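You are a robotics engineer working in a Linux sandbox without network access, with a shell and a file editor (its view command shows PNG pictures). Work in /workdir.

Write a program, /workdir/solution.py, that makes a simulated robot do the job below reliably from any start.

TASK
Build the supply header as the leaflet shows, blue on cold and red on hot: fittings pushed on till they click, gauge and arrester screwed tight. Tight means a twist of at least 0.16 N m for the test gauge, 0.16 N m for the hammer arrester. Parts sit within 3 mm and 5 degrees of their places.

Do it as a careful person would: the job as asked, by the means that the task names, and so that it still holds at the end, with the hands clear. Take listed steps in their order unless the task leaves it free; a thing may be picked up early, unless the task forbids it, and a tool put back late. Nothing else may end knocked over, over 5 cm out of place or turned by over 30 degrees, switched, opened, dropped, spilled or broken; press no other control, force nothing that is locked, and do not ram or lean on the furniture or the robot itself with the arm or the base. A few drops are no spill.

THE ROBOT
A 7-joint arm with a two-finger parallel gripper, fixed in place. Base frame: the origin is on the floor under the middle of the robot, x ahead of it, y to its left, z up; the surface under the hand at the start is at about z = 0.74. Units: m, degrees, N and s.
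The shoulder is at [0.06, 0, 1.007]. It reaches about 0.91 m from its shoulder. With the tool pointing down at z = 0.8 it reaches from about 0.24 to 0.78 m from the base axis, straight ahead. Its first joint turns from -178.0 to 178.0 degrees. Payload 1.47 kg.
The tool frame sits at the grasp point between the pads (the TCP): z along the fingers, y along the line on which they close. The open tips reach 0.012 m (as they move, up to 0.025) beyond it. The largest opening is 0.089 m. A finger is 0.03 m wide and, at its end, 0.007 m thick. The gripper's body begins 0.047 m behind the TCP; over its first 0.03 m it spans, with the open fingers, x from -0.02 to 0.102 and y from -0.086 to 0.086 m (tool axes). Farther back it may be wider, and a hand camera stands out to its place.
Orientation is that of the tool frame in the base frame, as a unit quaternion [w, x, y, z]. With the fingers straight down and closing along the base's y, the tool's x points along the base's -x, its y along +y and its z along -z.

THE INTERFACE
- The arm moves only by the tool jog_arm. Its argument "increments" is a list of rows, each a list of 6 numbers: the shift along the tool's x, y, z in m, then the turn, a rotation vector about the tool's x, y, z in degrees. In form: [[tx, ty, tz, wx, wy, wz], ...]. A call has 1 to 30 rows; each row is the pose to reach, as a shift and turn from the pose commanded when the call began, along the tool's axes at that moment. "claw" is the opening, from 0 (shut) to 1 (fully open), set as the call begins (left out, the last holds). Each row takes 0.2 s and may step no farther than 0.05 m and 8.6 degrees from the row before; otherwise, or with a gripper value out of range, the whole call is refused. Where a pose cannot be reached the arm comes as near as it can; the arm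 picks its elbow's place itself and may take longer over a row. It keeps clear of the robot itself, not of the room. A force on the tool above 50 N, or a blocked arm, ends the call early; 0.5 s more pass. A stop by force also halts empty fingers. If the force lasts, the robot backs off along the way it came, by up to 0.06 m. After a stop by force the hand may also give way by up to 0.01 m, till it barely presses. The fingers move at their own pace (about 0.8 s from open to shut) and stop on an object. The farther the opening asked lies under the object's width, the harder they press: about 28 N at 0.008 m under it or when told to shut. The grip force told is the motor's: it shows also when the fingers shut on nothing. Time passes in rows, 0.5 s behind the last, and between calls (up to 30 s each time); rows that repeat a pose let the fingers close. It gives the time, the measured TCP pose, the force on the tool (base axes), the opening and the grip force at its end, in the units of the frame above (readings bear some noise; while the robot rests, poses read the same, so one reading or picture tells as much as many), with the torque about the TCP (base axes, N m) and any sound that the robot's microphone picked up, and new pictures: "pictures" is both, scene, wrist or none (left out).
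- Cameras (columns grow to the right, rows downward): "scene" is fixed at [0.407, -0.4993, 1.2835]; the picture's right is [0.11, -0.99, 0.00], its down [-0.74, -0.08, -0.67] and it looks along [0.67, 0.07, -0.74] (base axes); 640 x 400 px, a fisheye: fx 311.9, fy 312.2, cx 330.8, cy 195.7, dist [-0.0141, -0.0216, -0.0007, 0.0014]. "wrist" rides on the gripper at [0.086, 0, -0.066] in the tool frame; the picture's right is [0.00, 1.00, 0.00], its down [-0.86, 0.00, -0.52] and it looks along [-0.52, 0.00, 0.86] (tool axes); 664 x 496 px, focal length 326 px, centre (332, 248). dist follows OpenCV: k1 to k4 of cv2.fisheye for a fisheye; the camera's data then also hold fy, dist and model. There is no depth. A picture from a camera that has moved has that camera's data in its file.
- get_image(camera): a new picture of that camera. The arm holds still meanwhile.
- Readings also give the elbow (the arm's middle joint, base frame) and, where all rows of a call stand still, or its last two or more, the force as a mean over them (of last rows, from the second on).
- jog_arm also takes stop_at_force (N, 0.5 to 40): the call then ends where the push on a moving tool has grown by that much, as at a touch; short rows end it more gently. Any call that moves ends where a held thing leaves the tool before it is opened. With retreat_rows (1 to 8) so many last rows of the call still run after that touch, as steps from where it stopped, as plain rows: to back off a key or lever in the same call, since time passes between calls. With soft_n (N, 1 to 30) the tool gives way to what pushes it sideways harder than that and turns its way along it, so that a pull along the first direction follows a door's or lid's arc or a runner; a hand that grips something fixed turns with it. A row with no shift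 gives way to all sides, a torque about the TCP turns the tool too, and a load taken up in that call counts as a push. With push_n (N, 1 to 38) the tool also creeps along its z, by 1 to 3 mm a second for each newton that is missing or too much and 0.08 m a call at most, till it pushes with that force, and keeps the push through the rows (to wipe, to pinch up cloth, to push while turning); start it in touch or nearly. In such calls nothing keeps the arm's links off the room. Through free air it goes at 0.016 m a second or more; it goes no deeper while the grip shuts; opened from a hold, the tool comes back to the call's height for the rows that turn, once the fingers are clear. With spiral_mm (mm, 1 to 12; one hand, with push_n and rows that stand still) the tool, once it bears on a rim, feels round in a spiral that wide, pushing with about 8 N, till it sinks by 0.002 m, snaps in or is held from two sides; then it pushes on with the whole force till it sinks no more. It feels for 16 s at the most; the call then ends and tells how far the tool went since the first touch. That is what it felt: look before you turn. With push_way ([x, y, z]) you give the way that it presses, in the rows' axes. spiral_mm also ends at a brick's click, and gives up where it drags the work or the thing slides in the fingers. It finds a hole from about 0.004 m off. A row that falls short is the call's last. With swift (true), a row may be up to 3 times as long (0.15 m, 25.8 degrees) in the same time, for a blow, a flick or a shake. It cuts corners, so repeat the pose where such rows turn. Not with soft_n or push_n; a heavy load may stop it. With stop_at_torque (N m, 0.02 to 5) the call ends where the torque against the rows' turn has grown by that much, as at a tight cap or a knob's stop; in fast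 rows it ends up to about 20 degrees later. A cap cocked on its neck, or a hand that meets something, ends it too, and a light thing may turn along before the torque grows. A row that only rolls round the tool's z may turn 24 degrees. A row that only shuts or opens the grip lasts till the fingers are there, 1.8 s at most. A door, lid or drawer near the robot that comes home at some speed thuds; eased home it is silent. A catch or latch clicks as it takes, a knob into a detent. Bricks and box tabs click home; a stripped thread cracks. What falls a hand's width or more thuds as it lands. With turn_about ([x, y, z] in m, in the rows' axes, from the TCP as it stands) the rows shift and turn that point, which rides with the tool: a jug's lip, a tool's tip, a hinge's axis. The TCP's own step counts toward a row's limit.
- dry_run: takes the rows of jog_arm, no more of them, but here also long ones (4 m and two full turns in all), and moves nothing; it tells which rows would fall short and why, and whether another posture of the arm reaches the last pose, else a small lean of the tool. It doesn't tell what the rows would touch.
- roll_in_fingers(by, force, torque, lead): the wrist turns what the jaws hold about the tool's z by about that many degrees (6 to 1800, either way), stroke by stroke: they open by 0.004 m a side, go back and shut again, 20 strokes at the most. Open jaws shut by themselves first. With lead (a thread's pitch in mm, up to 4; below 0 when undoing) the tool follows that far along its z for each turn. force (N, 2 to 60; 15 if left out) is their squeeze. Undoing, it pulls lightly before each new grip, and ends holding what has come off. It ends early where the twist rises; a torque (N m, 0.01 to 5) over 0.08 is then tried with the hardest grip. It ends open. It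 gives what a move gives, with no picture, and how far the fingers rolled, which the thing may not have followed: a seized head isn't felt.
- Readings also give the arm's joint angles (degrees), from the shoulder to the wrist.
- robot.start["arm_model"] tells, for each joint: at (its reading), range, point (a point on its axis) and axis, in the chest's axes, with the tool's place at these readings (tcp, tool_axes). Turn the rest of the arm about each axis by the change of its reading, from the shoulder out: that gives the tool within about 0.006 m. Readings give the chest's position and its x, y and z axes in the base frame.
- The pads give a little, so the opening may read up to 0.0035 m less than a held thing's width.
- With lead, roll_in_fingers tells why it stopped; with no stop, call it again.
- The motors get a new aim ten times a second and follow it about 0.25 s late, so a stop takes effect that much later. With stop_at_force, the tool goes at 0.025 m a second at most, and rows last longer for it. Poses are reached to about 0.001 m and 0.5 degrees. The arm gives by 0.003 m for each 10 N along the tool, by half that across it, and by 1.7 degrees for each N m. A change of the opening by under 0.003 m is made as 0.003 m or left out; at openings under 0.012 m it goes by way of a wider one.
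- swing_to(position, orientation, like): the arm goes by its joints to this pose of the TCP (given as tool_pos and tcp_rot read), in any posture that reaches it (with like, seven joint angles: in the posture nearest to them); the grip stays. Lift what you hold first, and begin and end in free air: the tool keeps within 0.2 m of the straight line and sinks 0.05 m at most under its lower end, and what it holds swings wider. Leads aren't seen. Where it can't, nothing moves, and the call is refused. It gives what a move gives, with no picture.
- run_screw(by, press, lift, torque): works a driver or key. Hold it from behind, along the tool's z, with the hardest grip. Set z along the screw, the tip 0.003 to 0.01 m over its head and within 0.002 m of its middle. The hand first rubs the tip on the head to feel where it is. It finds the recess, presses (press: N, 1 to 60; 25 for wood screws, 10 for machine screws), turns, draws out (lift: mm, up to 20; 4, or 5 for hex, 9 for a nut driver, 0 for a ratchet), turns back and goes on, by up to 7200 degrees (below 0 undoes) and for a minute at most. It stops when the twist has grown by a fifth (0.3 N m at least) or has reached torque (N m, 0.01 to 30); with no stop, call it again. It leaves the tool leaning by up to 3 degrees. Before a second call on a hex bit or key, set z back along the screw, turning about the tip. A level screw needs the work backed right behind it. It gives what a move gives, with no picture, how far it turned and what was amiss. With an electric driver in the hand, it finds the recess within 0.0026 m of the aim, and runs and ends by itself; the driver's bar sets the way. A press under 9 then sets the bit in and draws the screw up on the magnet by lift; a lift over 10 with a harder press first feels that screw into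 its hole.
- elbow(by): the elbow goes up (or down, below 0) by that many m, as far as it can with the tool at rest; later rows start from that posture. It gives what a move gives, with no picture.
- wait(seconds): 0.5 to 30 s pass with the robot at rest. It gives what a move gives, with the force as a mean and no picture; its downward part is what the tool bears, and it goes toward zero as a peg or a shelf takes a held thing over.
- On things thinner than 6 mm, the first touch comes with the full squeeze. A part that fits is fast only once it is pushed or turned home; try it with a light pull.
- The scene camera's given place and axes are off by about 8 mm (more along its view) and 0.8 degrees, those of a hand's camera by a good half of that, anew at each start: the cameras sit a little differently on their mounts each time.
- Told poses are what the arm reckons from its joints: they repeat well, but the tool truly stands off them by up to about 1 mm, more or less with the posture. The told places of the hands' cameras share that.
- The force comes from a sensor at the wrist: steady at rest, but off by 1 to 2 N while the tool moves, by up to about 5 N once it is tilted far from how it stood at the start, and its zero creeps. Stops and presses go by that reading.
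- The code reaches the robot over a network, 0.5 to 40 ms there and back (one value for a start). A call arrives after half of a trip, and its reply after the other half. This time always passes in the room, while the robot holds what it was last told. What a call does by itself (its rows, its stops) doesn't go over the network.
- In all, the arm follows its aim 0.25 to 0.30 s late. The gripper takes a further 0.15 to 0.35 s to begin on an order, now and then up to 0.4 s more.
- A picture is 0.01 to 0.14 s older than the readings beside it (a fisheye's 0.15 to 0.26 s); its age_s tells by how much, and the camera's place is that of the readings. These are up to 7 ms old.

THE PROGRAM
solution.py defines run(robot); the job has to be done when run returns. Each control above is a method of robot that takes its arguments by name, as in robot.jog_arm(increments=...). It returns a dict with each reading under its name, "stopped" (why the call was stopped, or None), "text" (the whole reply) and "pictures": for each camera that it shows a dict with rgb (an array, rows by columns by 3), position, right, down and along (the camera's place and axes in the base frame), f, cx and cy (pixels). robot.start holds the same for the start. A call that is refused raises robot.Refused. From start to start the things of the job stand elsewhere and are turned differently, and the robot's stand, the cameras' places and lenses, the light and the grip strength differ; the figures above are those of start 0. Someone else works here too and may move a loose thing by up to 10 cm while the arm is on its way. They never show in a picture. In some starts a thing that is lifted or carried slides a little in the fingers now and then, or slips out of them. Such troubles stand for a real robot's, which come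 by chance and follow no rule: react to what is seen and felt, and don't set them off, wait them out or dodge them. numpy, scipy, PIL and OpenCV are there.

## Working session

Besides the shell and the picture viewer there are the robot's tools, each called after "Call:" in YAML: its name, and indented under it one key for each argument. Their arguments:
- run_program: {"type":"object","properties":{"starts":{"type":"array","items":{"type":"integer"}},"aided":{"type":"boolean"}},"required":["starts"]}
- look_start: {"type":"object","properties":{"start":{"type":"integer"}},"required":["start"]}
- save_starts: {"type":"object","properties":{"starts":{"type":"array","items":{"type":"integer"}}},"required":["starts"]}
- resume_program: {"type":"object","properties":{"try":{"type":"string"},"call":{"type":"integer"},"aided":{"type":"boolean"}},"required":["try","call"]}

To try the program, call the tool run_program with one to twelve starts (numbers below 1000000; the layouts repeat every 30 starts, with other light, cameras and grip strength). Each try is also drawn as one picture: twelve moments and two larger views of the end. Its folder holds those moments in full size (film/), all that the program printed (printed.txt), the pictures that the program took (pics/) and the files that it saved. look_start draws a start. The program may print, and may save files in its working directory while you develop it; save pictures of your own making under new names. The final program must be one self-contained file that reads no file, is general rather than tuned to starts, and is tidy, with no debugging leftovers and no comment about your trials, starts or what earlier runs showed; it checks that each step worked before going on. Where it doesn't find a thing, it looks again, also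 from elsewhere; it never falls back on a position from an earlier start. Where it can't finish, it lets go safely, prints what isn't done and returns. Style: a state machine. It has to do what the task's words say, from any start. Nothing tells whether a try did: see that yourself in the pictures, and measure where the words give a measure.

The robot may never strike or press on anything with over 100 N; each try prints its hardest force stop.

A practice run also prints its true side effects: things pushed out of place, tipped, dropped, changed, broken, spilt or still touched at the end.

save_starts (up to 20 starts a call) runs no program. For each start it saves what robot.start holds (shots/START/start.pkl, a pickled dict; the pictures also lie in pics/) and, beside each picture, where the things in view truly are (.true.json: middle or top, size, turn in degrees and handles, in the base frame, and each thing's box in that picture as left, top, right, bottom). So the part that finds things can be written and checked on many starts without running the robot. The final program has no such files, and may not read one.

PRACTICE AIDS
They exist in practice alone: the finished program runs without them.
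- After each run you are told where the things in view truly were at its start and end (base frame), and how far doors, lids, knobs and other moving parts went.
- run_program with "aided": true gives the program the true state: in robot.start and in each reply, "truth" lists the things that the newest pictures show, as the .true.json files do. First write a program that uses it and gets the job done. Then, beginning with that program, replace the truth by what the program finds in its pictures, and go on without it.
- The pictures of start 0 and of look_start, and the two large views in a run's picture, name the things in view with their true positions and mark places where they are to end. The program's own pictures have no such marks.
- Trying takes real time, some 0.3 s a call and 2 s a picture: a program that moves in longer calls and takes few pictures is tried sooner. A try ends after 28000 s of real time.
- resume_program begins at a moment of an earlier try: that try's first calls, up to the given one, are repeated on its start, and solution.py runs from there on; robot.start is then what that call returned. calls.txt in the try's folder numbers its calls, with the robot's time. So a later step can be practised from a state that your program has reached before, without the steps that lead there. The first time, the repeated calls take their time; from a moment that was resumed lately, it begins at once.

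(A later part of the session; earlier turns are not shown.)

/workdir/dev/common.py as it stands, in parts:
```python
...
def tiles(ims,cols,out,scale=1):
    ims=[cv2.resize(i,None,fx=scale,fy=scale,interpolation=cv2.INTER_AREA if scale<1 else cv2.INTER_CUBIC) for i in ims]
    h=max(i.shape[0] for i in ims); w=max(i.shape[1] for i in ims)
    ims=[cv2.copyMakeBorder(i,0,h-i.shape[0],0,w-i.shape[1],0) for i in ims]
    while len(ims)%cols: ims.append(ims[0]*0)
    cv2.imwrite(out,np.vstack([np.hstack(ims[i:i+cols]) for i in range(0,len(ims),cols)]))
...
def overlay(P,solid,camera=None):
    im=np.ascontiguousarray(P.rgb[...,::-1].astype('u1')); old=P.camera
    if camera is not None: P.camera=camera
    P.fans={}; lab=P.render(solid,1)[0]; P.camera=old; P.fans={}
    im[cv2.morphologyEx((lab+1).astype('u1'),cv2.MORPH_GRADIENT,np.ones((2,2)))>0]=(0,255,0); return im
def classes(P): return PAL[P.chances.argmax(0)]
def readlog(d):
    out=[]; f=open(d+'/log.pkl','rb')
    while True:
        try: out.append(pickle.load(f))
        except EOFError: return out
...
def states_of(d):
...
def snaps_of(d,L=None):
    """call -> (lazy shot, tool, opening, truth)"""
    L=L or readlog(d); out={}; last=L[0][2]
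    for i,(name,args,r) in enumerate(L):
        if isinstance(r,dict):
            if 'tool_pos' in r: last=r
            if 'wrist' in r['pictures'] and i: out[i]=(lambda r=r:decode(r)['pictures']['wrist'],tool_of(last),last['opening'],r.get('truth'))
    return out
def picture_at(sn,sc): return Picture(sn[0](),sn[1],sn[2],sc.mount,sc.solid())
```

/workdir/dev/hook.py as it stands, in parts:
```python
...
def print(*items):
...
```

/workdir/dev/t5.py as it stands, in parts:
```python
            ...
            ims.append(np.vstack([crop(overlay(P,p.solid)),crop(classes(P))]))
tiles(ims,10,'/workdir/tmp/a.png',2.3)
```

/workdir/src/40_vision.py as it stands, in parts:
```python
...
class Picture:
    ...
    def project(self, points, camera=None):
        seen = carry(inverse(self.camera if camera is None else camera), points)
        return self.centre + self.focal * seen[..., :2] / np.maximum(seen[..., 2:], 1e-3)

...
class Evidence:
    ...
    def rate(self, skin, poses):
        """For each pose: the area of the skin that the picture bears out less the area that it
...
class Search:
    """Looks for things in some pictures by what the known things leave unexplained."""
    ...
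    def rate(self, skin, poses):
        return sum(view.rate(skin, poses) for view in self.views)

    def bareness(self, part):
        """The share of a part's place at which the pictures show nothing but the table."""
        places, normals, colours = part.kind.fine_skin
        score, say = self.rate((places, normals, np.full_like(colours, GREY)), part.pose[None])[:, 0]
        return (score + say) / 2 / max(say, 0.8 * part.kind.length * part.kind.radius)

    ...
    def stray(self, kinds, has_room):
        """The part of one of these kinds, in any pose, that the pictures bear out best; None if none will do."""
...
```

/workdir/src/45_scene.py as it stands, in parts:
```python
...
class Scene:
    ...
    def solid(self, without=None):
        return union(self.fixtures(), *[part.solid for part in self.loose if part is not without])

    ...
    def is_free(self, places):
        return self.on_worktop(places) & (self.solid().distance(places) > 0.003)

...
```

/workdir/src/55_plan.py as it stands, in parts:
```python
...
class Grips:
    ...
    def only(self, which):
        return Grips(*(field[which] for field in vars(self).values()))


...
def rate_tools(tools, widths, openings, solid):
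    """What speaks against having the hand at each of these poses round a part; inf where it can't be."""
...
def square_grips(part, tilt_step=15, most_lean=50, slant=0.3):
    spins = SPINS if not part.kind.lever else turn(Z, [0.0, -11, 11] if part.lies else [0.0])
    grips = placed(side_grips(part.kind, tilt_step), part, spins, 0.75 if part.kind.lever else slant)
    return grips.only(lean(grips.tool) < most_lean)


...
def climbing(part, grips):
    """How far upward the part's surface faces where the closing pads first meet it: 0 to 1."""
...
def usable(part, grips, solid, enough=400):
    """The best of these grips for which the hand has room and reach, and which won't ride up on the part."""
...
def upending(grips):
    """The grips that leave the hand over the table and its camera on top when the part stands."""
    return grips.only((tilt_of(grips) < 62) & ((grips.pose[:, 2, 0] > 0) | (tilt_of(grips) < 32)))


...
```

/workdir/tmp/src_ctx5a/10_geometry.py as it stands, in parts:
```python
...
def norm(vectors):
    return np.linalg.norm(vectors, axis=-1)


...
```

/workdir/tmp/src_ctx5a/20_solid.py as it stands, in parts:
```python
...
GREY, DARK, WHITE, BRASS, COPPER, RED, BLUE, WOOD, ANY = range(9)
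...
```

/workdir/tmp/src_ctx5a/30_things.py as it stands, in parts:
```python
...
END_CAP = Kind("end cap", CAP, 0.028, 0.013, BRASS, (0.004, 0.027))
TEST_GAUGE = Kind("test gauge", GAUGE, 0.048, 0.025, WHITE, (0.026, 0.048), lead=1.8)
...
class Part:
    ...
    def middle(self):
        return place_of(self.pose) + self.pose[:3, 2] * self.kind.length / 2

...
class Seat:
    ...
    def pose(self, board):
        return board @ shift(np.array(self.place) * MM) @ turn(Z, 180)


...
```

```bash
cd /workdir; cut -c1-150 runs/020_start34/trace.txt | head -90; cat dev/calls.py
```

```text
[41] ## found 16 parts
[47] confirm 0.97 1.00
[47] see end cap [-1.1, 0.5, -0.6, -0.0, 0.0, -0.0] shift 12.0mm
[50] grip 25.6mm 26.0mm 30.43 [0.1, 0.0, 0.0]
[52] ## the part has left the fingers
[87] free 0.87 [-0.1, 0.0, -0.1, -0.3, 3.2, -0.3] [0.8, 0.2, 0.8] 90.58
[87] inspect end cap [0.9, 0.3, 0.8] 122.05 4 ('hammer arrester', array([0.8122, 0.2427, 0.7546]), 90)
[105] inspect end cap [0.8, 0.2, 0.8] 119.01 4 None
[105] around ['end cap']
[141] free 0.99 [0.7, -0.2, -3.4, 0.6, 3.3, 0.2] [0.6, -0.1, 0.8] 0.55
[141] inspect end cap [0.6, -0.1, 0.8] 1.99 4 ('end cap', array([ 0.6196, -0.112 ,  0.7541]), 0)
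[141] around ['end cap']
[176] free 46.6mm [-0.2, -1.4, -0.3, 0.1, -2.3, 0.6] [0.9, 0.3, 0.8] 60.26
[176] inspect end cap [0.9, 0.3, 0.8] 108.70 4 ('test gauge', array([0.8706, 0.2857, 0.7605]), 60)
[176] around ['end cap']
[212] free 0.99 [1.0, -0.1, -3.4, 0.7, 3.5, 0.1] [0.6, -0.0, 0.8] 0.86
[212] inspect end cap [0.6, -0.0, 0.8] 5.74 4 ('end cap', array([ 0.6114, -0.0155,  0.7541]), 0)
[212] around ['end cap']
[218] confirm 0.79 0.95
[218] see red valve [-0.4, 0.1, -0.1, 0.2, 0.0, -0.6] shift 12.0mm
[223] grip 40.5mm 40.0mm 15.14 [0.3, 0.0, -0.2]
[230] fits 0.77 [0.5, 0.5, -0.2, 0.1, -2.0]
[233] down [-0.2, 0.0, -0.4] [0.1, 0.4, 0.2]
[243] confirm 0.84 0.99
[243] see hammer arrester [0.8, -0.4, 0.2, 0.0, -0.0, -0.0] shift 12.0mm
[248] grip 29.3mm 29.0mm 14.97 [0.4, 0.2, -0.2]
[255] fits 0.73 [-0.3, 0.6, 0.2, -0.7, -0.0]
[259] down [0.9, 0.0, 0.7] [0.3, 0.1, -0.2]
[267] confirm 0.77 0.94
[267] see hammer arrester [0.6, 2.5, -0.4, 0.1, -0.0, 0.2] shift 12.0mm
[272] grip 28.4mm 29.0mm 29.73 [0.1, 0.1, 0.0]
[275] ## row 1 steps farther than a row can; nothing moved
[282] fits 0.38 [0.3, -1.0, 0.2, -0.3, 0.0]
[286] ## the part has left the fingers
[322] free 0.89 [-0.7, -0.8, 0.4, -1.2, 1.6, 0.5] [0.5, 0.1, 0.8] 90.30
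[322] inspect end cap [0.5, 0.0, 0.8] 38.00 4 ('hammer arrester', array([0.5221, 0.0647, 0.7546]), 90)
[322] around ['end cap']
[340] around ['end cap']
[356] around ['end cap']
[376] around ['end cap']
[381] confirm 0.80 0.94
[381] see hammer arrester [0.5, -0.4, 0.0, -0.0, 0.0, -0.1] shift 12.0mm
[386] grip 28.4mm 29.0mm 0.41 [0.7, 0.4, -0.2]
[392] fits 0.62 [-0.5, 0.1, 0.5, 0.1, 0.0]
[396] down [0.1, -0.6, 0.3] [-0.3, 0.4, -0.2]
[404] confirm 0.78 0.94
[404] see hammer arrester [0.1, -2.4, -0.0, 0.1, 0.0, 0.2] shift 12.0mm
[409] grip 28.4mm 29.0mm 29.46 [0.2, 0.4, -0.2]
[416] fits 0.49 [0.3, -0.5, -0.7, -0.1, -0.0]
[420] down [3.6, -8.6, 33.1] [0.4, 0.8, -1.5]
[420] ## something is in the way on the table
[425] ## row 1 steps farther than a row can; nothing moved
[428] ## the part has left the fingers
[461] free 0.94 [-0.7, 0.1, 0.2, 0.3, 2.0, 0.5] [0.4, 0.2, 0.8] 90.51
[461] inspect end cap [0.4, 0.2, 0.8] 9.14 4 ('hammer arrester', array([0.413 , 0.1822, 0.7546]), 90)
[461] around ['end cap']
[480] around ['end cap']
[513] free 0.97 [0.7, 0.3, -2.7, 1.3, 2.7, 0.1] [0.6, -0.1, 0.8] 1.47
[513] inspect end cap [0.6, -0.1, 0.8] 23.76 4 ('end cap', array([ 0.6196, -0.1124,  0.7541]), 0)
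[513] around ['end cap']
[533] around ['end cap']
[538] confirm 0.71 0.95
[538] see hammer arrester [0.2, -0.3, -0.1, -0.0, -0.0, -0.1] shift 12.0mm
[543] grip 28.4mm 29.0mm 29.80 [0.3, 0.5, -0.3]
[546] ## row 1 steps farther than a row can; nothing moved
[552] fits 0.32 [-0.1, 0.2, -0.6, -1.7, 0.0]
[556] down [0.3, 0.3, 1.6] [0.3, 0.5, -0.1]
[563] confirm 0.71 0.95
[563] see hammer arrester [-0.4, 1.0, 0.2, -0.4, 0.0, -0.6] shift 12.0mm
[568] grip 28.4mm 29.0mm 30.43 [0.4, 0.3, -0.2]
[572] ## row 1 steps farther than a row can; nothing moved
[578] fits 0.33 [-0.1, 0.2, -1.6, -0.2, -0.0]
[582] down [0.7, 0.1, 0.6] [0.5, 0.5, -0.2]
[589] confirm 0.72 0.94
[589] see hammer arrester [-0.8, -2.4, 0.5, 0.1, 0.0, 0.1] shift 12.0mm
[594] grip 28.4mm 29.0mm 29.92 [0.6, 0.5, -0.2]
[598] ## row 1 steps farther than a row can; nothing moved
[601] ## the part has left the fingers
[636] free 0.94 [-1.1, -0.6, 0.7, -1.5, 2.1, 0.7] [0.5, 0.1, 0.8] 90.70
[636] inspect end cap [0.4, 0.1, 0.8] 9.20 4 ('hammer arrester', array([0.4561, 0.1403, 0.7546]), 90)
[636] around ['end cap']
[656] around ['end cap']
[672] around ['end cap']
[692] around ['end cap']
[697] confirm 0.75 0.96
[697] see hammer arrester [0.4, -0.2, -0.3, -0.1, -0.0, -0.1] shift 12.0mm
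[702] grip 28.4mm 29.0mm 30.02 [0.3, -0.3, 0.5]
[709] fits 0.44 [-0.7, -0.5, 0.1, 1.3, 0.0]
[713] down [4.2, -8.5, 33.9] [0.4, 0.4, -1.5]
[713] ## something is in the way on the table
# calls.py run a b : the calls in short
from common import *
d=sorted(glob.glob(f'/workdir/runs/{sys.argv[1]}'))[0]; L=readlog(d)
for i in range(int(sys.argv[2]),min(len(L),int(sys.argv[3])+1)):
    n,a,r=L[i]; inc=np.array(a.get('increments',[[0]*6])); o={k:v for k,v in a.items() if k not in('increments','push_way','camera')}
    if not isinstance(r,dict): print(i,n,'REFUSED',r); continue
    if 'tool_pos' not in r: print(i,n); continue
    print(i,n[:4],len(inc),(inc[-1]*[1000,1000,1000,1,1,1]).round().astype(int).tolist(),o or '','t%.0f'%r['t'],r['tool_pos'],'F',r['wrist_force'],'op',r['opening'],str(r['stopped'])[:60] if r['stopped'] else '',r.get('heard') or '',np.round(r['joint angles']).astype(int).tolist() if len(sys.argv)>4 else '')
```

```bash
cd /workdir/dev; python calls.py 020_start34 268 287 j | cut -c1-260; echo; python calls.py 020_start34 409 428 j | cut -c1-260
```

```text
268 jog_ 5 [43, 2, 12, -1, -30, 0]  t447 [0.4638, 0.3041, 0.8344] F [0.4, 0.4, -0.2] op 0.0412   [175, -66, -108, 78, -48, 105, 30]
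269 jog_ 18 [0, 0, 70, 0, 0, 0] {'stop_at_force': 7} t451 [0.4365, 0.2832, 0.7727] F [0.5, 0.1, -0.1] op 0.0412   [169, -69, -109, 90, -51, 97, 33]
270 jog_ 1 [-1, 0, 0, 0, 0, 0]  t452 [0.4363, 0.2832, 0.7735] F [0.5, 0.2, -0.3] op 0.0412   [169, -69, -109, 90, -51, 97, 33]
271 jog_ 1 [0, 0, 0, 0, 0, 0]  t453 [0.4363, 0.2831, 0.7736] F [0.5, 0.2, -0.3] op 0.0412   [169, -69, -109, 90, -51, 97, 33]
272 jog_ 1 [0, 0, 0, 0, 0, 0] {'claw': 0.0} t454 [0.4362, 0.2831, 0.7736] F [0.1, 0.1, 0.0] op 0.0284   [169, -69, -109, 90, -51, 97, 33]
273 jog_ 4 [-12, 0, -22, 0, 0, 0]  t455 [0.4362, 0.2829, 0.7984] F [0.6, 0.1, -1.5] op 0.0284   [168, -67, -108, 90, -49, 99, 33]
274 jog_ 25 [-13, -21, -52, -31, 57, 116]  t458 [0.4283, 0.2774, 0.8027] F [0.4, 0.4, -1.4] op 0.0284   [175, -82, -93, 86, -71, 124, 85]
275 jog_arm REFUSED row 1 steps farther than a row can; nothing moved
276 wait 1 [0, 0, 0, 0, 0, 0] {'seconds': 2} t461 [0.4284, 0.2773, 0.8028] F [0.4, 0.4, -1.3] op 0.0284   [175, -82, -93, 86, -71, 124, 85]
277 jog_ 3 [-3, 8, -12, 0, 0, 0]  t462 [0.428, 0.2772, 0.818] F [0.4, 0.3, -1.4] op 0.0284   [175, -82, -91, 85, -71, 126, 86]
278 jog_ 2 [-9, 23, -32, 0, 0, 0]  t463 [0.4296, 0.2762, 0.8475] F [0.5, 0.4, -1.4] op 0.0284   [175, -76, -92, 84, -66, 125, 85]
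279 jog_ 14 [-49, -98, 2, -3, 12, -82]  t464 [0.4293, 0.2763, 0.849] F [0.3, 0.3, -1.4] op 0.0284   [175, -75, -93, 84, -65, 125, 83]
280 jog_ 14 [-46, -100, 3, -4, 12, -80]  t464 [0.4281, 0.2777, 0.8466] F [0.6, 0.4, -1.1] op 0.0284   [175, -73, -96, 85, -63, 122, 80]
281 jog_ 14 [-40, -99, 2, -4, 11, -78]  t465 [0.4278, 0.2786, 0.846] F [0.5, 0.2, -1.3] op 0.0284   [175, -75, -93, 85, -65, 124, 78]
282 get_image
283 jog_ 13 [-35, -99, 2, -4, 11, -75]  t466 [0.4275, 0.2796, 0.8442] F [0.5, 0.4, -1.1] op 0.0284   [176, -75, -94, 85, -66, 124, 77]
284 jog_ 13 [-33, -98, 0, -4, 11, -74]  t467 [0.4255, 0.2804, 0.8428] F [0.6, 0.4, -1.1] op 0.0284   [175, -74, -95, 86, -64, 122, 74]
285 jog_ 7 [6, -10, 16, 0, 0, 0] {'stop_at_force': 5} t469 [0.4259, 0.2806, 0.8228] F [0.3, 0.4, -1.2] op 0.0284   [176, -75, -97, 86, -65, 120, 74]
286 jog_ 20 [6, -10, 16, 0, 0, 0] {'stop_at_force': 3} t471 [0.4259, 0.2809, 0.8162] F [0.4, 0.4, 0.0] op 0.0 stopped in row 7: the held thing left the tool; the commande  [176, -75, -97, 87, -66, 120, 74]
287 wait 1 [0, 0, 0, 0, 0, 0] {'seconds': 2} t474 [0.4259, 0.2809, 0.8162] F [0.5, 0.4, 0.0] op 0.0   [176, -75, -97, 87, -66, 120, 74]

409 jog_ 1 [0, 0, 0, 0, 0, 0] {'claw': 0.0} t652 [0.4404, 0.1321, 0.7737] F [0.2, 0.4, -0.2] op 0.0284   [145, -50, -118, 111, -38, 81, 30]
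410 jog_ 4 [-12, 0, -22, 0, 0, 0]  t653 [0.4408, 0.1318, 0.7987] F [0.5, 0.6, -1.5] op 0.0284   [144, -48, -115, 110, -36, 83, 29]
411 jog_ 26 [-16, -31, -57, -35, 45, 123]  t659 [0.4446, 0.1654, 0.8563] F [0.4, 0.8, -1.4] op 0.0284   [175, -63, -112, 88, -60, 130, 173]
412 jog_ 1 [2, 0, -4, 1, 1, 6]  t660 [0.4456, 0.1656, 0.8577] F [0.4, 0.7, -1.5] op 0.0284   [175, -63, -111, 88, -61, 131, 175]
413 jog_ 2 [-33, -2, 17, 1, 1, 4]  t660 [0.4454, 0.165, 0.8569] F [0.7, 0.5, -1.4] op 0.0284   [175, -63, -112, 89, -61, 130, 176]
414 jog_ 2 [-33, -1, 16, 1, 1, 4]  t661 [0.4456, 0.1641, 0.8538] F [0.3, 0.7, -1.4] op 0.0284   [175, -63, -112, 89, -62, 130, 176]
415 jog_ 2 [-31, -1, 14, 0, 1, 4]  t662 [0.446, 0.1631, 0.8508] F [0.4, 0.6, -1.2] op 0.0284   [175, -64, -112, 89, -62, 130, 176]
416 get_image
417 jog_ 2 [-29, 1, 12, 0, 1, 4]  t663 [0.446, 0.1622, 0.8487] F [0.6, 0.5, -1.4] op 0.0284   [175, -62, -114, 90, -61, 129, 175]
418 jog_ 2 [-28, 1, 11, 0, 1, 4]  t664 [0.4473, 0.1614, 0.846] F [0.2, 0.6, -1.5] op 0.0284   [175, -62, -114, 90, -61, 128, 176]
419 jog_ 7 [-17, -1, 10, 0, 0, 0] {'stop_at_force': 5} t666 [0.4475, 0.1593, 0.8264] F [0.6, 0.7, -1.3] op 0.0284   [175, -64, -114, 90, -62, 126, 176]
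420 jog_ 20 [-17, -1, 11, 0, 0, 0] {'stop_at_force': 3} t667 [0.4476, 0.1593, 0.8254] F [0.4, 0.8, -1.5] op 0.0284   [175, -64, -115, 90, -63, 126, 175]
421 wait 1 [0, 0, 0, 0, 0, 0] {'seconds': 2} t670 [0.4476, 0.1594, 0.8255] F [0.4, 0.7, -1.4] op 0.0284   [175, -64, -115, 90, -63, 126, 175]
422 jog_ 4 [13, 1, -8, 0, 0, 0]  t671 [0.4473, 0.1594, 0.8408] F [0.5, 0.7, -1.6] op 0.0284   [175, -63, -114, 90, -62, 127, 175]
423 jog_ 2 [34, 2, -21, 0, 0, 0]  t672 [0.4478, 0.1585, 0.8808] F [0.6, 0.7, -1.4] op 0.0284   [174, -59, -112, 90, -60, 130, 173]
424 jog_ 24 [-132, 70, -84, 30, 3, -136]  t676 [0.4322, 0.2361, 0.8437] F [0.5, 0.6, -1.5] op 0.0284   [175, -81, -90, 90, -78, 138, 114]
425 jog_arm REFUSED row 1 steps farther than a row can; nothing moved
426 wait 1 [0, 0, 0, 0, 0, 0] {'seconds': 2} t678 [0.4321, 0.2362, 0.8437] F [0.4, 0.8, -1.5] op 0.0284   [175, -81, -90, 90, -78, 138, 114]
427 jog_ 4 [4, 10, -10, 0, 0, 0]  t679 [0.4316, 0.2362, 0.8584] F [0.4, 0.7, -1.6] op 0.0284   [176, -78, -91, 90, -74, 136, 113]
428 jog_ 15 [-7, -8, 74, 32, -16, -68]  t682 [0.4237, 0.2093, 0.8233] F [0.1, 0.5, -0.3] op 0.0 stopped in row 8: the held thing left the tool; the commande  [162, -88, -84, 97, -73, 130, 79]
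```

```bash
cd /workdir/dev; cat > post.py <<'EOF'
from common import *
for d in sorted(glob.glob(f'/workdir/runs/{sys.argv[1]}*')):
    L=readlog(d); J=[(i,r['joint angles']) for i,(n,a,r) in enumerate(L) if isinstance(r,dict) and 'joint angles' in r][1:]
    I=np.array([j[0] for j in J]); Q=np.array([j[1] for j in J])
    bad=I[(abs(Q[:,2])>50)|(abs(Q[:,4])>115)]
    runs=np.split(bad,np.flatnonzero(np.diff(bad)>3)+1) if len(bad) else []
    print(d[-7:],'|j3| pct',np.percentile(abs(Q[:,2]),[50,90,99,100]).round(),'|j5|',abs(Q[:,4]).max().round(),'j7',abs(Q[:,6]).max().round(),[(int(r[0]),int(r[-1])) for r in runs][:8],'refused',sum(not isinstance(r,dict) for _,_,r in L),'short',sum('short' in str(r.get('stopped')) or 'reach' in str(r.get('stopped')) and 'torque' not in str(r.get('stopped')) for _,_,r in L if isinstance(r,dict)))
EOF
python post.py 020; python calls.py 020_start34 177 216 j | grep -v get_image | sed -E 's/ F \[[^]]*\]//; s/op [0-9.]+//' | cut -c1-200
```

```text
start30 |j3| pct [11. 28. 56. 59.] |j5| 64.0 j7 159.0 [(77, 79), (120, 131)] refused 0 short 0
start32 |j3| pct [14. 48. 66. 86.] |j5| 61.0 j7 175.0 [(55, 66), (505, 512), (526, 526), (545, 564), (574, 581), (587, 587), (683, 689), (695, 709)] refused 0 short 0
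start34 |j3| pct [ 97. 129. 151. 159.] |j5| 133.0 j7 176.0 [(197, 355), (377, 430), (436, 446), (453, 457), (462, 512), (534, 603), (608, 614), (620, 671)] refused 5 short 0
start35 |j3| pct [ 9. 23. 52. 56.] |j5| 50.0 j7 176.0 [(523, 533)] refused 0 short 0
start37 |j3| pct [ 90. 109. 149. 159.] |j5| 144.0 j7 170.0 [(258, 263), (268, 274), (279, 280), (302, 302), (348, 349), (355, 355), (360, 372), (376, 467)] refused 0 short 0
start40 |j3| pct [12. 40. 60. 78.] |j5| 66.0 j7 174.0 [(527, 538), (616, 618), (633, 635)] refused 0 short 0
start41 |j3| pct [ 23.  43.  96. 105.] |j5| 79.0 j7 171.0 [(65, 76), (89, 112), (147, 147), (308, 308), (450, 456), (461, 473)] refused 0 short 0
start42 |j3| pct [13. 28. 53. 66.] |j5| 68.0 j7 175.0 [(997, 1007)] refused 0 short 0
start49 |j3| pct [34. 52. 69. 77.] |j5| 59.0 j7 175.0 [(272, 283), (512, 520), (526, 530), (537, 537), (568, 603), (636, 642), (648, 650), (670, 670)] refused 0 short 0
start54 |j3| pct [ 11.  23. 107. 118.] |j5| 92.0 j7 176.0 [(133, 161)] refused 0 short 0
start56 |j3| pct [36. 55. 70. 75.] |j5| 98.0 j7 168.0 [(57, 63), (68, 68), (228, 238), (314, 326), (352, 358), (363, 364), (396, 396), (423, 429)] refused 0 short 0
start58 |j3| pct [13. 41. 75. 81.] |j5| 55.0 j7 174.0 [(541, 604), (629, 633)] refused 0 short 0
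177 jog_ 26 [417, 8, -544, -35, 15, -70]  t312 [0.3245, -0.2478, 1.102]    [25, -51, -41, 125, -38, 88, 35]
178 jog_ 1 [-3, 1, 1, 0, 0, 0]  t313 [0.3224, -0.2474, 1.0996]    [25, -52, -41, 125, -38, 88, 35]
179 jog_ 1 [-1, -1, -1, 0, 0, 0]  t314 [0.322, -0.2463, 1.0996]    [25, -52, -41, 126, -38, 88, 35]
181 jog_ 5 [-38, -163, -9, 6, 0, -26]  t316 [0.4061, -0.0996, 1.1004]    [42, -46, -37, 126, -32, 82, 30]
182 jog_ 1 [0, 1, 0, 0, 0, 0]  t316 [0.4053, -0.1009, 1.1006]    [42, -46, -37, 126, -32, 82, 29]
183 jog_ 1 [0, 0, 1, 0, 0, 0]  t317 [0.4053, -0.1008, 1.0995]    [42, -46, -37, 126, -32, 82, 29]
185 jog_ 5 [-39, -164, -8, 5, 0, -27]  t319 [0.4137, 0.0669, 1.1]    [57, -40, -31, 127, -24, 78, 22]
186 jog_ 1 [0, 0, 0, 0, 0, 0]  t320 [0.4133, 0.0674, 1.0997]    [57, -41, -31, 128, -24, 78, 22]
187 jog_ 1 [0, 0, 0, 0, 0, 0]  t321 [0.4145, 0.0674, 1.0996]    [57, -40, -31, 127, -24, 78, 22]
189 jog_ 5 [-41, -163, -8, 5, 0, -27]  t323 [0.3433, 0.2196, 1.0999]    [70, -37, -23, 128, -16, 75, 15]
190 jog_ 1 [2, 0, 0, 0, 0, 0]  t324 [0.344, 0.221, 1.0999]    [72, -37, -24, 128, -17, 75, 16]
191 jog_ 1 [0, 1, 0, 0, 0, 0]  t326 [0.3452, 0.2201, 1.1007]    [72, -37, -24, 128, -17, 75, 16]
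193 jog_ 5 [-39, -164, -8, 6, 0, -27]  t328 [0.2121, 0.3246, 1.0996]    [84, -34, -14, 128, -10, 73, 9]
194 jog_ 1 [2, 1, 0, 0, 0, 0]  t328 [0.2139, 0.3264, 1.1006]    [84, -34, -14, 128, -10, 73, 9]
195 jog_ 1 [-1, 0, 0, 0, 0, 0]  t329 [0.2136, 0.325, 1.0998]    [84, -34, -14, 128, -10, 74, 9]
197 jog_ 18 [-172, 458, 164, -7, -11, -53]  t336 [0.5688, 0.0075, 0.9026]    [109, -15, -106, 126, -23, 40, -100]
198 jog_ 1 [-2, -2, -2, 0, 0, 0]  t337 [0.5671, 0.0047, 0.905]    [108, -14, -105, 126, -22, 40, -100]
199 jog_ 1 [0, 0, 1, 0, 0, 0]  t338 [0.5679, 0.005, 0.9037]    [109, -14, -106, 126, -23, 40, -99]
201 jog_ 14 [-18, 21, 0, 0, 0, 80]  t342 [0.5934, -0.0016, 0.9101]    [127, -14, -125, 120, -17, 41, -24]
202 jog_ 1 [0, 0, 0, 0, 0, 0]  t342 [0.5934, -0.0014, 0.9102]    [127, -14, -125, 120, -17, 41, -25]
203 jog_ 1 [0, 0, 0, 0, 0, 0]  t343 [0.5944, -0.0014, 0.9091]    [128, -14, -126, 120, -18, 41, -24]
205 jog_ 16 [-22, 21, -1, 0, 0, 90]  t347 [0.5887, -0.0313, 0.9092]    [135, -10, -138, 122, -10, 39, 57]
206 jog_ 1 [1, 0, 0, 0, 0, 0]  t348 [0.5893, -0.032, 0.9092]    [135, -10, -138, 122, -10, 39, 57]
207 jog_ 1 [0, 0, 0, 0, 0, 0]  t349 [0.5893, -0.0314, 0.9093]    [135, -10, -138, 121, -10, 40, 57]
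209 jog_ 14 [-18, 21, 0, 0, 0, 80]  t352 [0.5623, -0.0294, 0.9027]    [134, -4, -137, 128, -5, 37, 134]
210 jog_ 1 [0, 0, -1, 0, 0, 0]  t353 [0.5627, -0.0302, 0.9037]    [134, -4, -137, 128, -5, 37, 133]
211 jog_ 1 [0, 1, 0, 0, 0, 0]  t354 [0.5616, -0.0294, 0.9029]    [134, -4, -137, 128, -5, 37, 133]
213 jog_ 23 [-137, -95, 81, 5, -6, -135]  t373 [0.7386, 0.0042, 0.8585]    [142, -51, -128, 84, -42, 51, 19]
214 jog_ 4 [18, -4, 23, 1, 0, -23]  t375 [0.7615, 0.0109, 0.8409]    [144, -59, -125, 77, -47, 54, -3]
215 jog_ 1 [0, 0, 0, 0, 0, 0]  t375 [0.7613, 0.0108, 0.8407]    [144, -58, -126, 77, -47, 54, -4]
216 jog_ 1 [0, 0, 0, 0, 0, 0]  t376 [0.7615, 0.011, 0.8419]    [145, -59, -125, 76, -47, 55, -4]
```

```bash
cd /workdir/dev; export OMP_NUM_THREADS=1; cat > t12.py <<'EOF'
# bareness of known parts in given pictures
from common import *
ims=[]
for r,ids in (('58',[299]),('58',[337]),('42',range(403,422)),('34',range(106,125)),('34',range(177,196))):
    d=f'/workdir/runs/020_start{r}'; SN=snaps_of(d); ST=states_of(d); ids=[i for i in ids if i in SN]; sc=ST[ids[0]].scene
    P=[picture_at(SN[i],sc) for i in ids]; se=Search(P,sc.solid())
    for p in sc.loose:
        b=se.bareness(p)
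        if b>0.35:
            pl,no,co=p.kind.fine_skin; per=[v.rate((pl,no,np.full_like(co,GREY)),p.pose[None])[:,0]*1e6 for v in se.views]
            print(r,ids[0],p.kind.name,p.middle.round(3),round(b,2),np.round(per).astype(int).tolist())
            k=int(np.argmax([x[0]+x[1] for x in per])); c=P[k].project(p.middle[None])[0].astype(int); im=overlay(P[k],p.solid); cl=classes(P[k])
            cut=lambda im:cv2.copyMakeBorder(im,60,60,60,60,0)[max(c[1],0):max(c[1],0)+120,max(c[0],0):max(c[0],0)+120]
            ims+=[cut(im),cut(cl)]
tiles(ims,6,'/workdir/tmp/a.png',1.8)
EOF
python t12.py
```

```text
58 299 end cap [ 0.387 -0.033  0.754] 0.58 [[126, 214]]
58 337 end cap [ 0.389 -0.033  0.754] 0.53 [[118, 192]]
42 409 blue tail [0.701 0.49  0.785] 0.48 [[41, 74], [5, 44], [0, 0], [71, 257]]
42 409 blue tail [0.701 0.541 0.785] 0.51 [[22, 67], [2, 32], [0, 0], [133, 263]]
42 409 end cap [0.767 0.372 0.754] 0.35 [[30, 83], [16, 76], [0, 0], [0, 0]]
42 409 end cap [0.568 0.681 0.754] 0.44 [[-51, 113], [0, 0], [4, 57], [7, 170]]
34 109 end cap [ 0.61  -0.016  0.754] 0.36 [[57, 99], [-28, 51], [-26, 26], [-17, 52]]
34 109 end cap [ 0.62  -0.113  0.754] 0.5 [[50, 116], [10, 22], [-47, 49], [18, 76]]
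34 180 end cap [ 0.61  -0.016  0.754] 0.48 [[37, 95], [-27, 59], [-21, 47], [12, 77]]
34 180 end cap [ 0.62  -0.112  0.754] 0.41 [[-5, 68], [-27, 38], [0, 64], [23, 80]]
```

View /workdir/tmp/a.png

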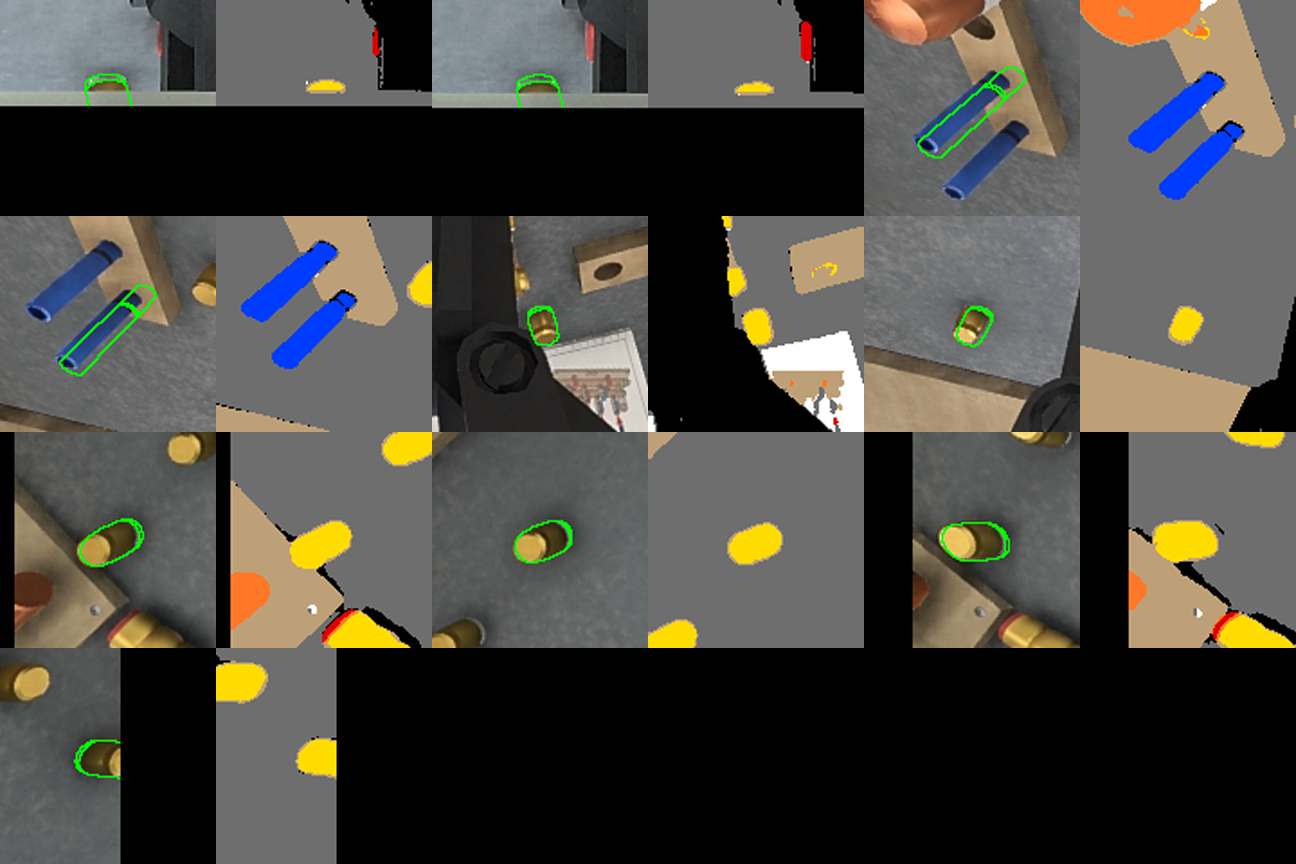

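```bash
cd /workdir/dev; export OMP_NUM_THREADS=1; cat > t13.py <<'EOF'
from common import *
ims=[]
def crop(P,at,im,h=70):
    c=P.project(np.array([at]))[0].astype(int).clip(0,P.size); return cv2.copyMakeBorder(im,h,h,h,h,0)[c[1]:c[1]+2*h,c[0]:c[0]+2*h]
for r,ids,at in (('37',range(185,202),[0.797,-0.087,0.752]),('34',range(158,177),[0.859,0.284,0.754])):
    d=f'/workdir/runs/020_start{r}'; SN=snaps_of(d); ST=states_of(d); ids=[i for i in ids if i in SN][-4:]; sc=ST[ids[0]].scene
    P=[picture_at(SN[i],sc) for i in ids]
    ims+=[crop(p,at,overlay(p,sc.solid())) for p in P]+[crop(p,at,classes(p)) for p in P]
    se=Search(P,sc.solid())
    for k in (END_CAP,TEST_GAUGE):
        p=se.stray([k],lambda a:sc.is_free(a)&(norm(a-at)<0.06))
        print(r,k.name,p and (p.middle.round(3),round(p.tilt),(se.rate(k.fine_skin,p.pose[None])[:,0]*1e6).round()))
tiles(ims,4,'/workdir/tmp/a.png',1.6)
SN=snaps_of('/workdir/runs/020_start58'); ids=sorted(SN)
for i in (ids[2],299,ids[20],ids[21]):
    rgb=np.asarray(SN[i][0]()['rgb']).astype(float); print(i,SN[i][2],rgb[476:496:2,332].mean(1).round(),rgb[476:496:2,30].mean(1).round())
EOF
python t13.py
```

```text
37 end cap (array([ 0.799, -0.088,  0.754]), 100, array([1126., 1316.]))
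37 test gauge (array([ 0.81 , -0.087,  0.756]), 75, array([1458., 1551.]))
34 end cap (array([0.858, 0.284, 0.753]), 104, array([ 625., 1343.]))
34 test gauge (array([0.871, 0.287, 0.761]), 63, array([ 659., 1553.]))
13 0.0888 [136. 147. 147. 145. 151. 150. 255. 243. 245. 244.] [75. 76. 73. 73. 78. 77. 78. 78. 79. 78.]
299 0.0528 [165. 161. 163. 166. 164. 160. 186. 176. 165. 161.] [106. 105. 108. 103. 109. 109. 111. 111. 109. 114.]
178 0.0624 [ 78. 184. 171. 172. 224. 255. 142. 145. 143. 141.] [123. 125. 125. 129. 130. 136. 127. 128. 124.  79.]
189 0.0495 [151. 155. 154. 153. 152. 170. 136. 139. 136. 131.] [170. 177. 176. 177. 177. 172. 181. 181. 196. 211.]
```

View /workdir/tmp/a.png

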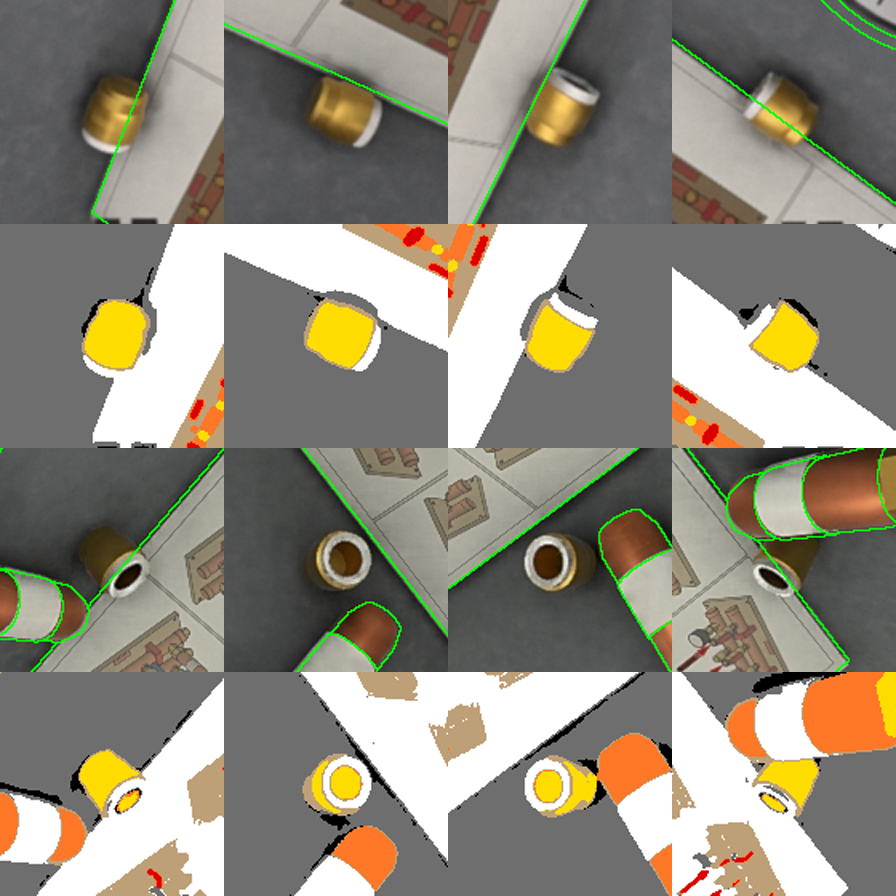

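```bash
cd /workdir/dev; awk -F'[][]' '$2>=505 && $2<=580' ../runs/020_start32/trace.txt | cut -c1-150;  python calls.py 020_start32 519 534 j | grep -v get_image| cut -c1-230; echo; grep -n '##' ../runs/020_start54/trace.txt | tail -n +7 | cut -c1-200; python - <<'EOF'
from common import *
L=readlog('/workdir/runs/020_start54')
for i,(n,a,r) in enumerate(L):
    if isinstance(r,dict) and r.get('stopped') and '50' in str(r['stopped']): print(i,r['stopped'][:200],r['tool_pos'],r['wrist_force'],r['joint angles'])
EOF
```

```text
[507] confirm 0.88 0.76
[507] see red valve [-0.6, 0.5, 0.0, 0.0, 0.0, -0.9] mount 12.0mm
[511] grip 40.0mm 40.0mm 0.11 [-0.3, 0.1, 0.2]
[516] fits 0.16 [0.4, 0.7, 0.9, 0.9, -1.6]
[519] touch 33.3mm [-0.7, 0.8, -0.4]
[520] ease 19.0mm [0.2, 1.5, -0.5]
[521] spiral 16.3mm None [-0.0006, 0.0013, -0.0001] [2.8, -0.2, 2.1]
[522] ease 16.0mm [-0.5, 0.0, 13.7]
[523] ## the red valve didn't go on
[530] fits 0.22 [0.4, -0.1, -0.1, 0.6, -0.9]
[533] down [-0.6, -1.3, 15.6] [-0.6, 0.3, 0.6]
[533] ## something is in the way on the table
[539] fits 0.20 [0.5, -0.0, 0.1, 0.7, -0.7]
[542] down [-0.4, -0.0, 15.3] [-0.3, 0.4, 0.3]
[542] ## something is in the way on the table
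[549] fits 0.20 [0.2, -0.4, 0.3, 0.6, -0.9]
[552] down [0.5, 0.1, 14.7] [-0.3, 0.4, 0.2]
[552] ## something is in the way on the table
[558] fits 0.25 [-0.1, 0.1, 1.9, 0.0, -2.1]
[561] down [-0.5, -0.3, 12.8] [-0.4, 0.7, 0.2]
[561] ## something is in the way on the table
[568] fits 0.28 [1.2, -0.5, 5.1, 0.4, -4.3]
[572] down [-0.1, -0.2, 7.7] [-0.6, 0.1, 0.3]
[580] confirm 0.87 0.73
[580] see red valve [-3.5, 1.1, 0.0, -0.0, 0.0, -10.2] mount 12.0mm
519 jog_ 8 [0, 0, 22, 0, 0, 0] {'stop_at_force': 5} t1033 [0.5622, -0.1247, 0.8772] F [-0.7, 0.8, -0.4] op 0.04 stopped in row 7: the force on the tool changed by as much a  [12, 16, -27, 114, 8, 52, -111]
520 jog_ 8 [0, 0, 0, 0, 0, 0] {'push_n': 7, 'soft_n': 2} t1035 [0.5623, -0.1249, 0.8629] F [0.2, 1.5, -0.5] op 0.04   [11, 18, -26, 114, 9, 50, -112]
521 jog_ 3 [0, 0, 0, 0, 0, 0] {'push_n': 10, 'spiral_mm': 4} t1052 [0.5619, -0.1235, 0.8601] F [2.8, -0.2, 2.1] op 0.04   [11, 17, -26, 116, 6, 48, -106]
522 jog_ 10 [0, 0, 0, 0, 0, 0] {'push_n': 14, 'soft_n': 2} t1055 [0.5627, -0.1237, 0.8599] F [-0.5, 0.0, 13.7] op 0.04   [11, 18, -25, 115, 6, 48, -106]
523 jog_ 3 [-1, 0, -12, 0, 0, 0]  t1056 [0.5622, -0.1236, 0.8627] F [6.2, -1.1, -3.3] op 0.04   [11, 17, -25, 115, 6, 49, -106]
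524 wait 1 [0, 0, 0, 0, 0, 0] {'seconds': 2} t1058 [0.5622, -0.1236, 0.8627] F [5.9, -1.2, -3.1] op 0.04   [11, 17, -25, 115, 6, 49, -106]
525 jog_ 3 [-1, 0, -15, 0, 0, 0]  t1059 [0.5601, -0.1233, 0.8786] F [1.3, -0.3, -0.4] op 0.04   [11, 16, -26, 114, 5, 52, -106]
526 jog_ 22 [-242, -140, 42, 4, 2, 131]  t1064 [0.4144, -0.364, 0.8489] F [-0.6, 0.0, -0.9] op 0.04   [1, 25, -50, 116, 24, 52, -20]
527 jog_ 2 [1, 0, 39, 0, 0, 0]  t1065 [0.4145, -0.3641, 0.81] F [-0.5, 0.1, -1.0] op 0.04   [-1, 30, -48, 117, 30, 47, -24]
528 jog_ 1 [0, 0, 0, 0, 0, 0]  t1066 [0.4146, -0.3632, 0.8099] F [-0.5, 0.0, -1.0] op 0.04   [-1, 29, -48, 117, 30, 47, -24]
529 jog_ 1 [0, 0, 0, 0, 0, 0]  t1067 [0.4148, -0.363, 0.8095] F [-0.4, 0.0, -1.1] op 0.04   [-1, 29, -48, 117, 30, 48, -24]
531 jog_ 1 [0, 1, 0, 0, 0, -1]  t1068 [0.4147, -0.3633, 0.8104] F [-0.4, 0.4, -1.1] op 0.04   [-1, 30, -48, 116, 29, 48, -25]
532 jog_ 1 [0, 0, 1, 0, 0, 0]  t1069 [0.4138, -0.3638, 0.81] F [-0.3, 0.0, -1.0] op 0.04   [-1, 30, -48, 116, 29, 48, -24]
533 jog_ 7 [1, 0, 20, 0, 0, 0] {'stop_at_force': 5} t1070 [0.4137, -0.3648, 0.7974] F [-0.6, 0.3, 0.6] op 0.04 stopped in row 7: the force on the tool changed by as much a  [-2, 31, -46, 116, 30, 47, -25]
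534 wait 1 [0, 0, 0, 0, 0, 0] {'seconds': 2} t1073 [0.4135, -0.3639, 0.7973] F [-0.2, -0.2, 0.2] op 0.04   [-2, 31, -46, 117, 30, 47, -25]

60:[283] ## the end cap has fallen off
84:[397] ## 3: the end cap is on
94:[432] ## 4: the end cap is on
106:[476] ## 5: the blue valve is on
120:[540] ## stopped in row 23: the held thing left the tool; the commanded pose is now the measured one
162:[730] ## stopped in row 4: the held thing left the tool; the commanded pose is now the measured one
165:[740] ## something is in the way on the table
168:[750] ## something is in the way on the table
171:[760] ## something is in the way on the table
174:[768] ## something is in the way on the table
177:[778] ## something is in the way on the table
180:[787] ## something is in the way on the table
208:[904] ## not mounted: blue valve, red valve, red valve, blue tail, blue tail, red tail, red tail, end cap, end cap, end cap, end cap
138 stopped in row 3: the force on the tool passed its limit at 50 N (the readings are from after the stop); the commanded pose is now the measured one [0.5656, 0.2603, 0.9071] [4.2, 1.8, -2.6] [78.4, 92.3, -113.8, 92.7, 91.1, 113.3, 175.1]
```

```bash
cd /workdir/dev; export OMP_NUM_THREADS=1; python - <<'EOF'
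from common import *
d='/workdir/runs/020_start54'; ST=states_of(d); SN=snaps_of(d); ims=[]
for c in (580,601,621):
    st=ST[c]; sc=st.scene; p=st.move.part
    print(c,p.middle,p.tilt,'x up',p.pose[2,0],'y up',p.pose[2,1],[t for t in SN[c][3] if 'blue shut' in t['name']][0]['centre'])
    g=square_grips(p); u=upending(g); print(len(g.cost),len(u.cost),len(usable(p,g,sc.solid(p)).cost),len(usable(p,u,sc.solid(p)).cost))
    P=picture_at(SN[c],sc); ims.append(overlay(P,p.solid))
    r=rate_tools(u.tool,u.width,u.opening,sc.solid(p)); ok=np.isfinite(r); print(ok.sum(), np.sort(climbing(p,u.only(ok)))[:10] if ok.any() else '')
d='/workdir/runs/020_start35'; SN=snaps_of(d); ST=states_of(d); ims.append(overlay(picture_at(SN[151],ST[151].scene),ST[151].move.part.solid))
for i in sorted(SN):
    if i<185:
        t=[(t['centre'],t['tilt']) for t in SN[i][3] if 'gauge' in t['name']]
        if t and i>100: print(i,t,end='; ')
tiles(ims,2,'/workdir/tmp/a.png',0.8)
EOF
```

```text
580 [0.4329 0.3922 0.7526] 89.99999999999999 x up 0.9667044475375667 y up 0.2558955081885734 [0.433, 0.392, 0.759]
1478 207 94 0
0 
601 [0.4106 0.3583 0.7526] 89.99999999999999 x up 0.9667044475375667 y up 0.2558955081885734 [0.411, 0.358, 0.759]
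1478 207 79 0
0 
621 [0.4107 0.3588 0.7526] 89.99999999999999 x up 0.9667044475375667 y up 0.2558955081885734 [0.411, 0.358, 0.759]
1478 207 79 0
0 
107 [([0.471, 0.552, 0.764], 0)]; 120 [([0.471, 0.552, 0.764], 0)]; 131 [([0.471, 0.552, 0.764], 0)]; 151 [([0.423, 0.634, 0.76], 62)]; 156 [([0.423, 0.634, 0.76], 62)]; 160 [([0.423, 0.634, 0.76], 62)]; 164 [([0.423, 0.634, 0.76], 62)]; 167 [([0.423, 0.634, 0.76], 62)]; 172 [([0.423, 0.634, 0.76], 62)]; 176 [([0.423, 0.634, 0.76], 62)]; 180 [([0.423, 0.634, 0.76], 62)]; 184 [([0.423, 0.634, 0.76], 62)]; 
```

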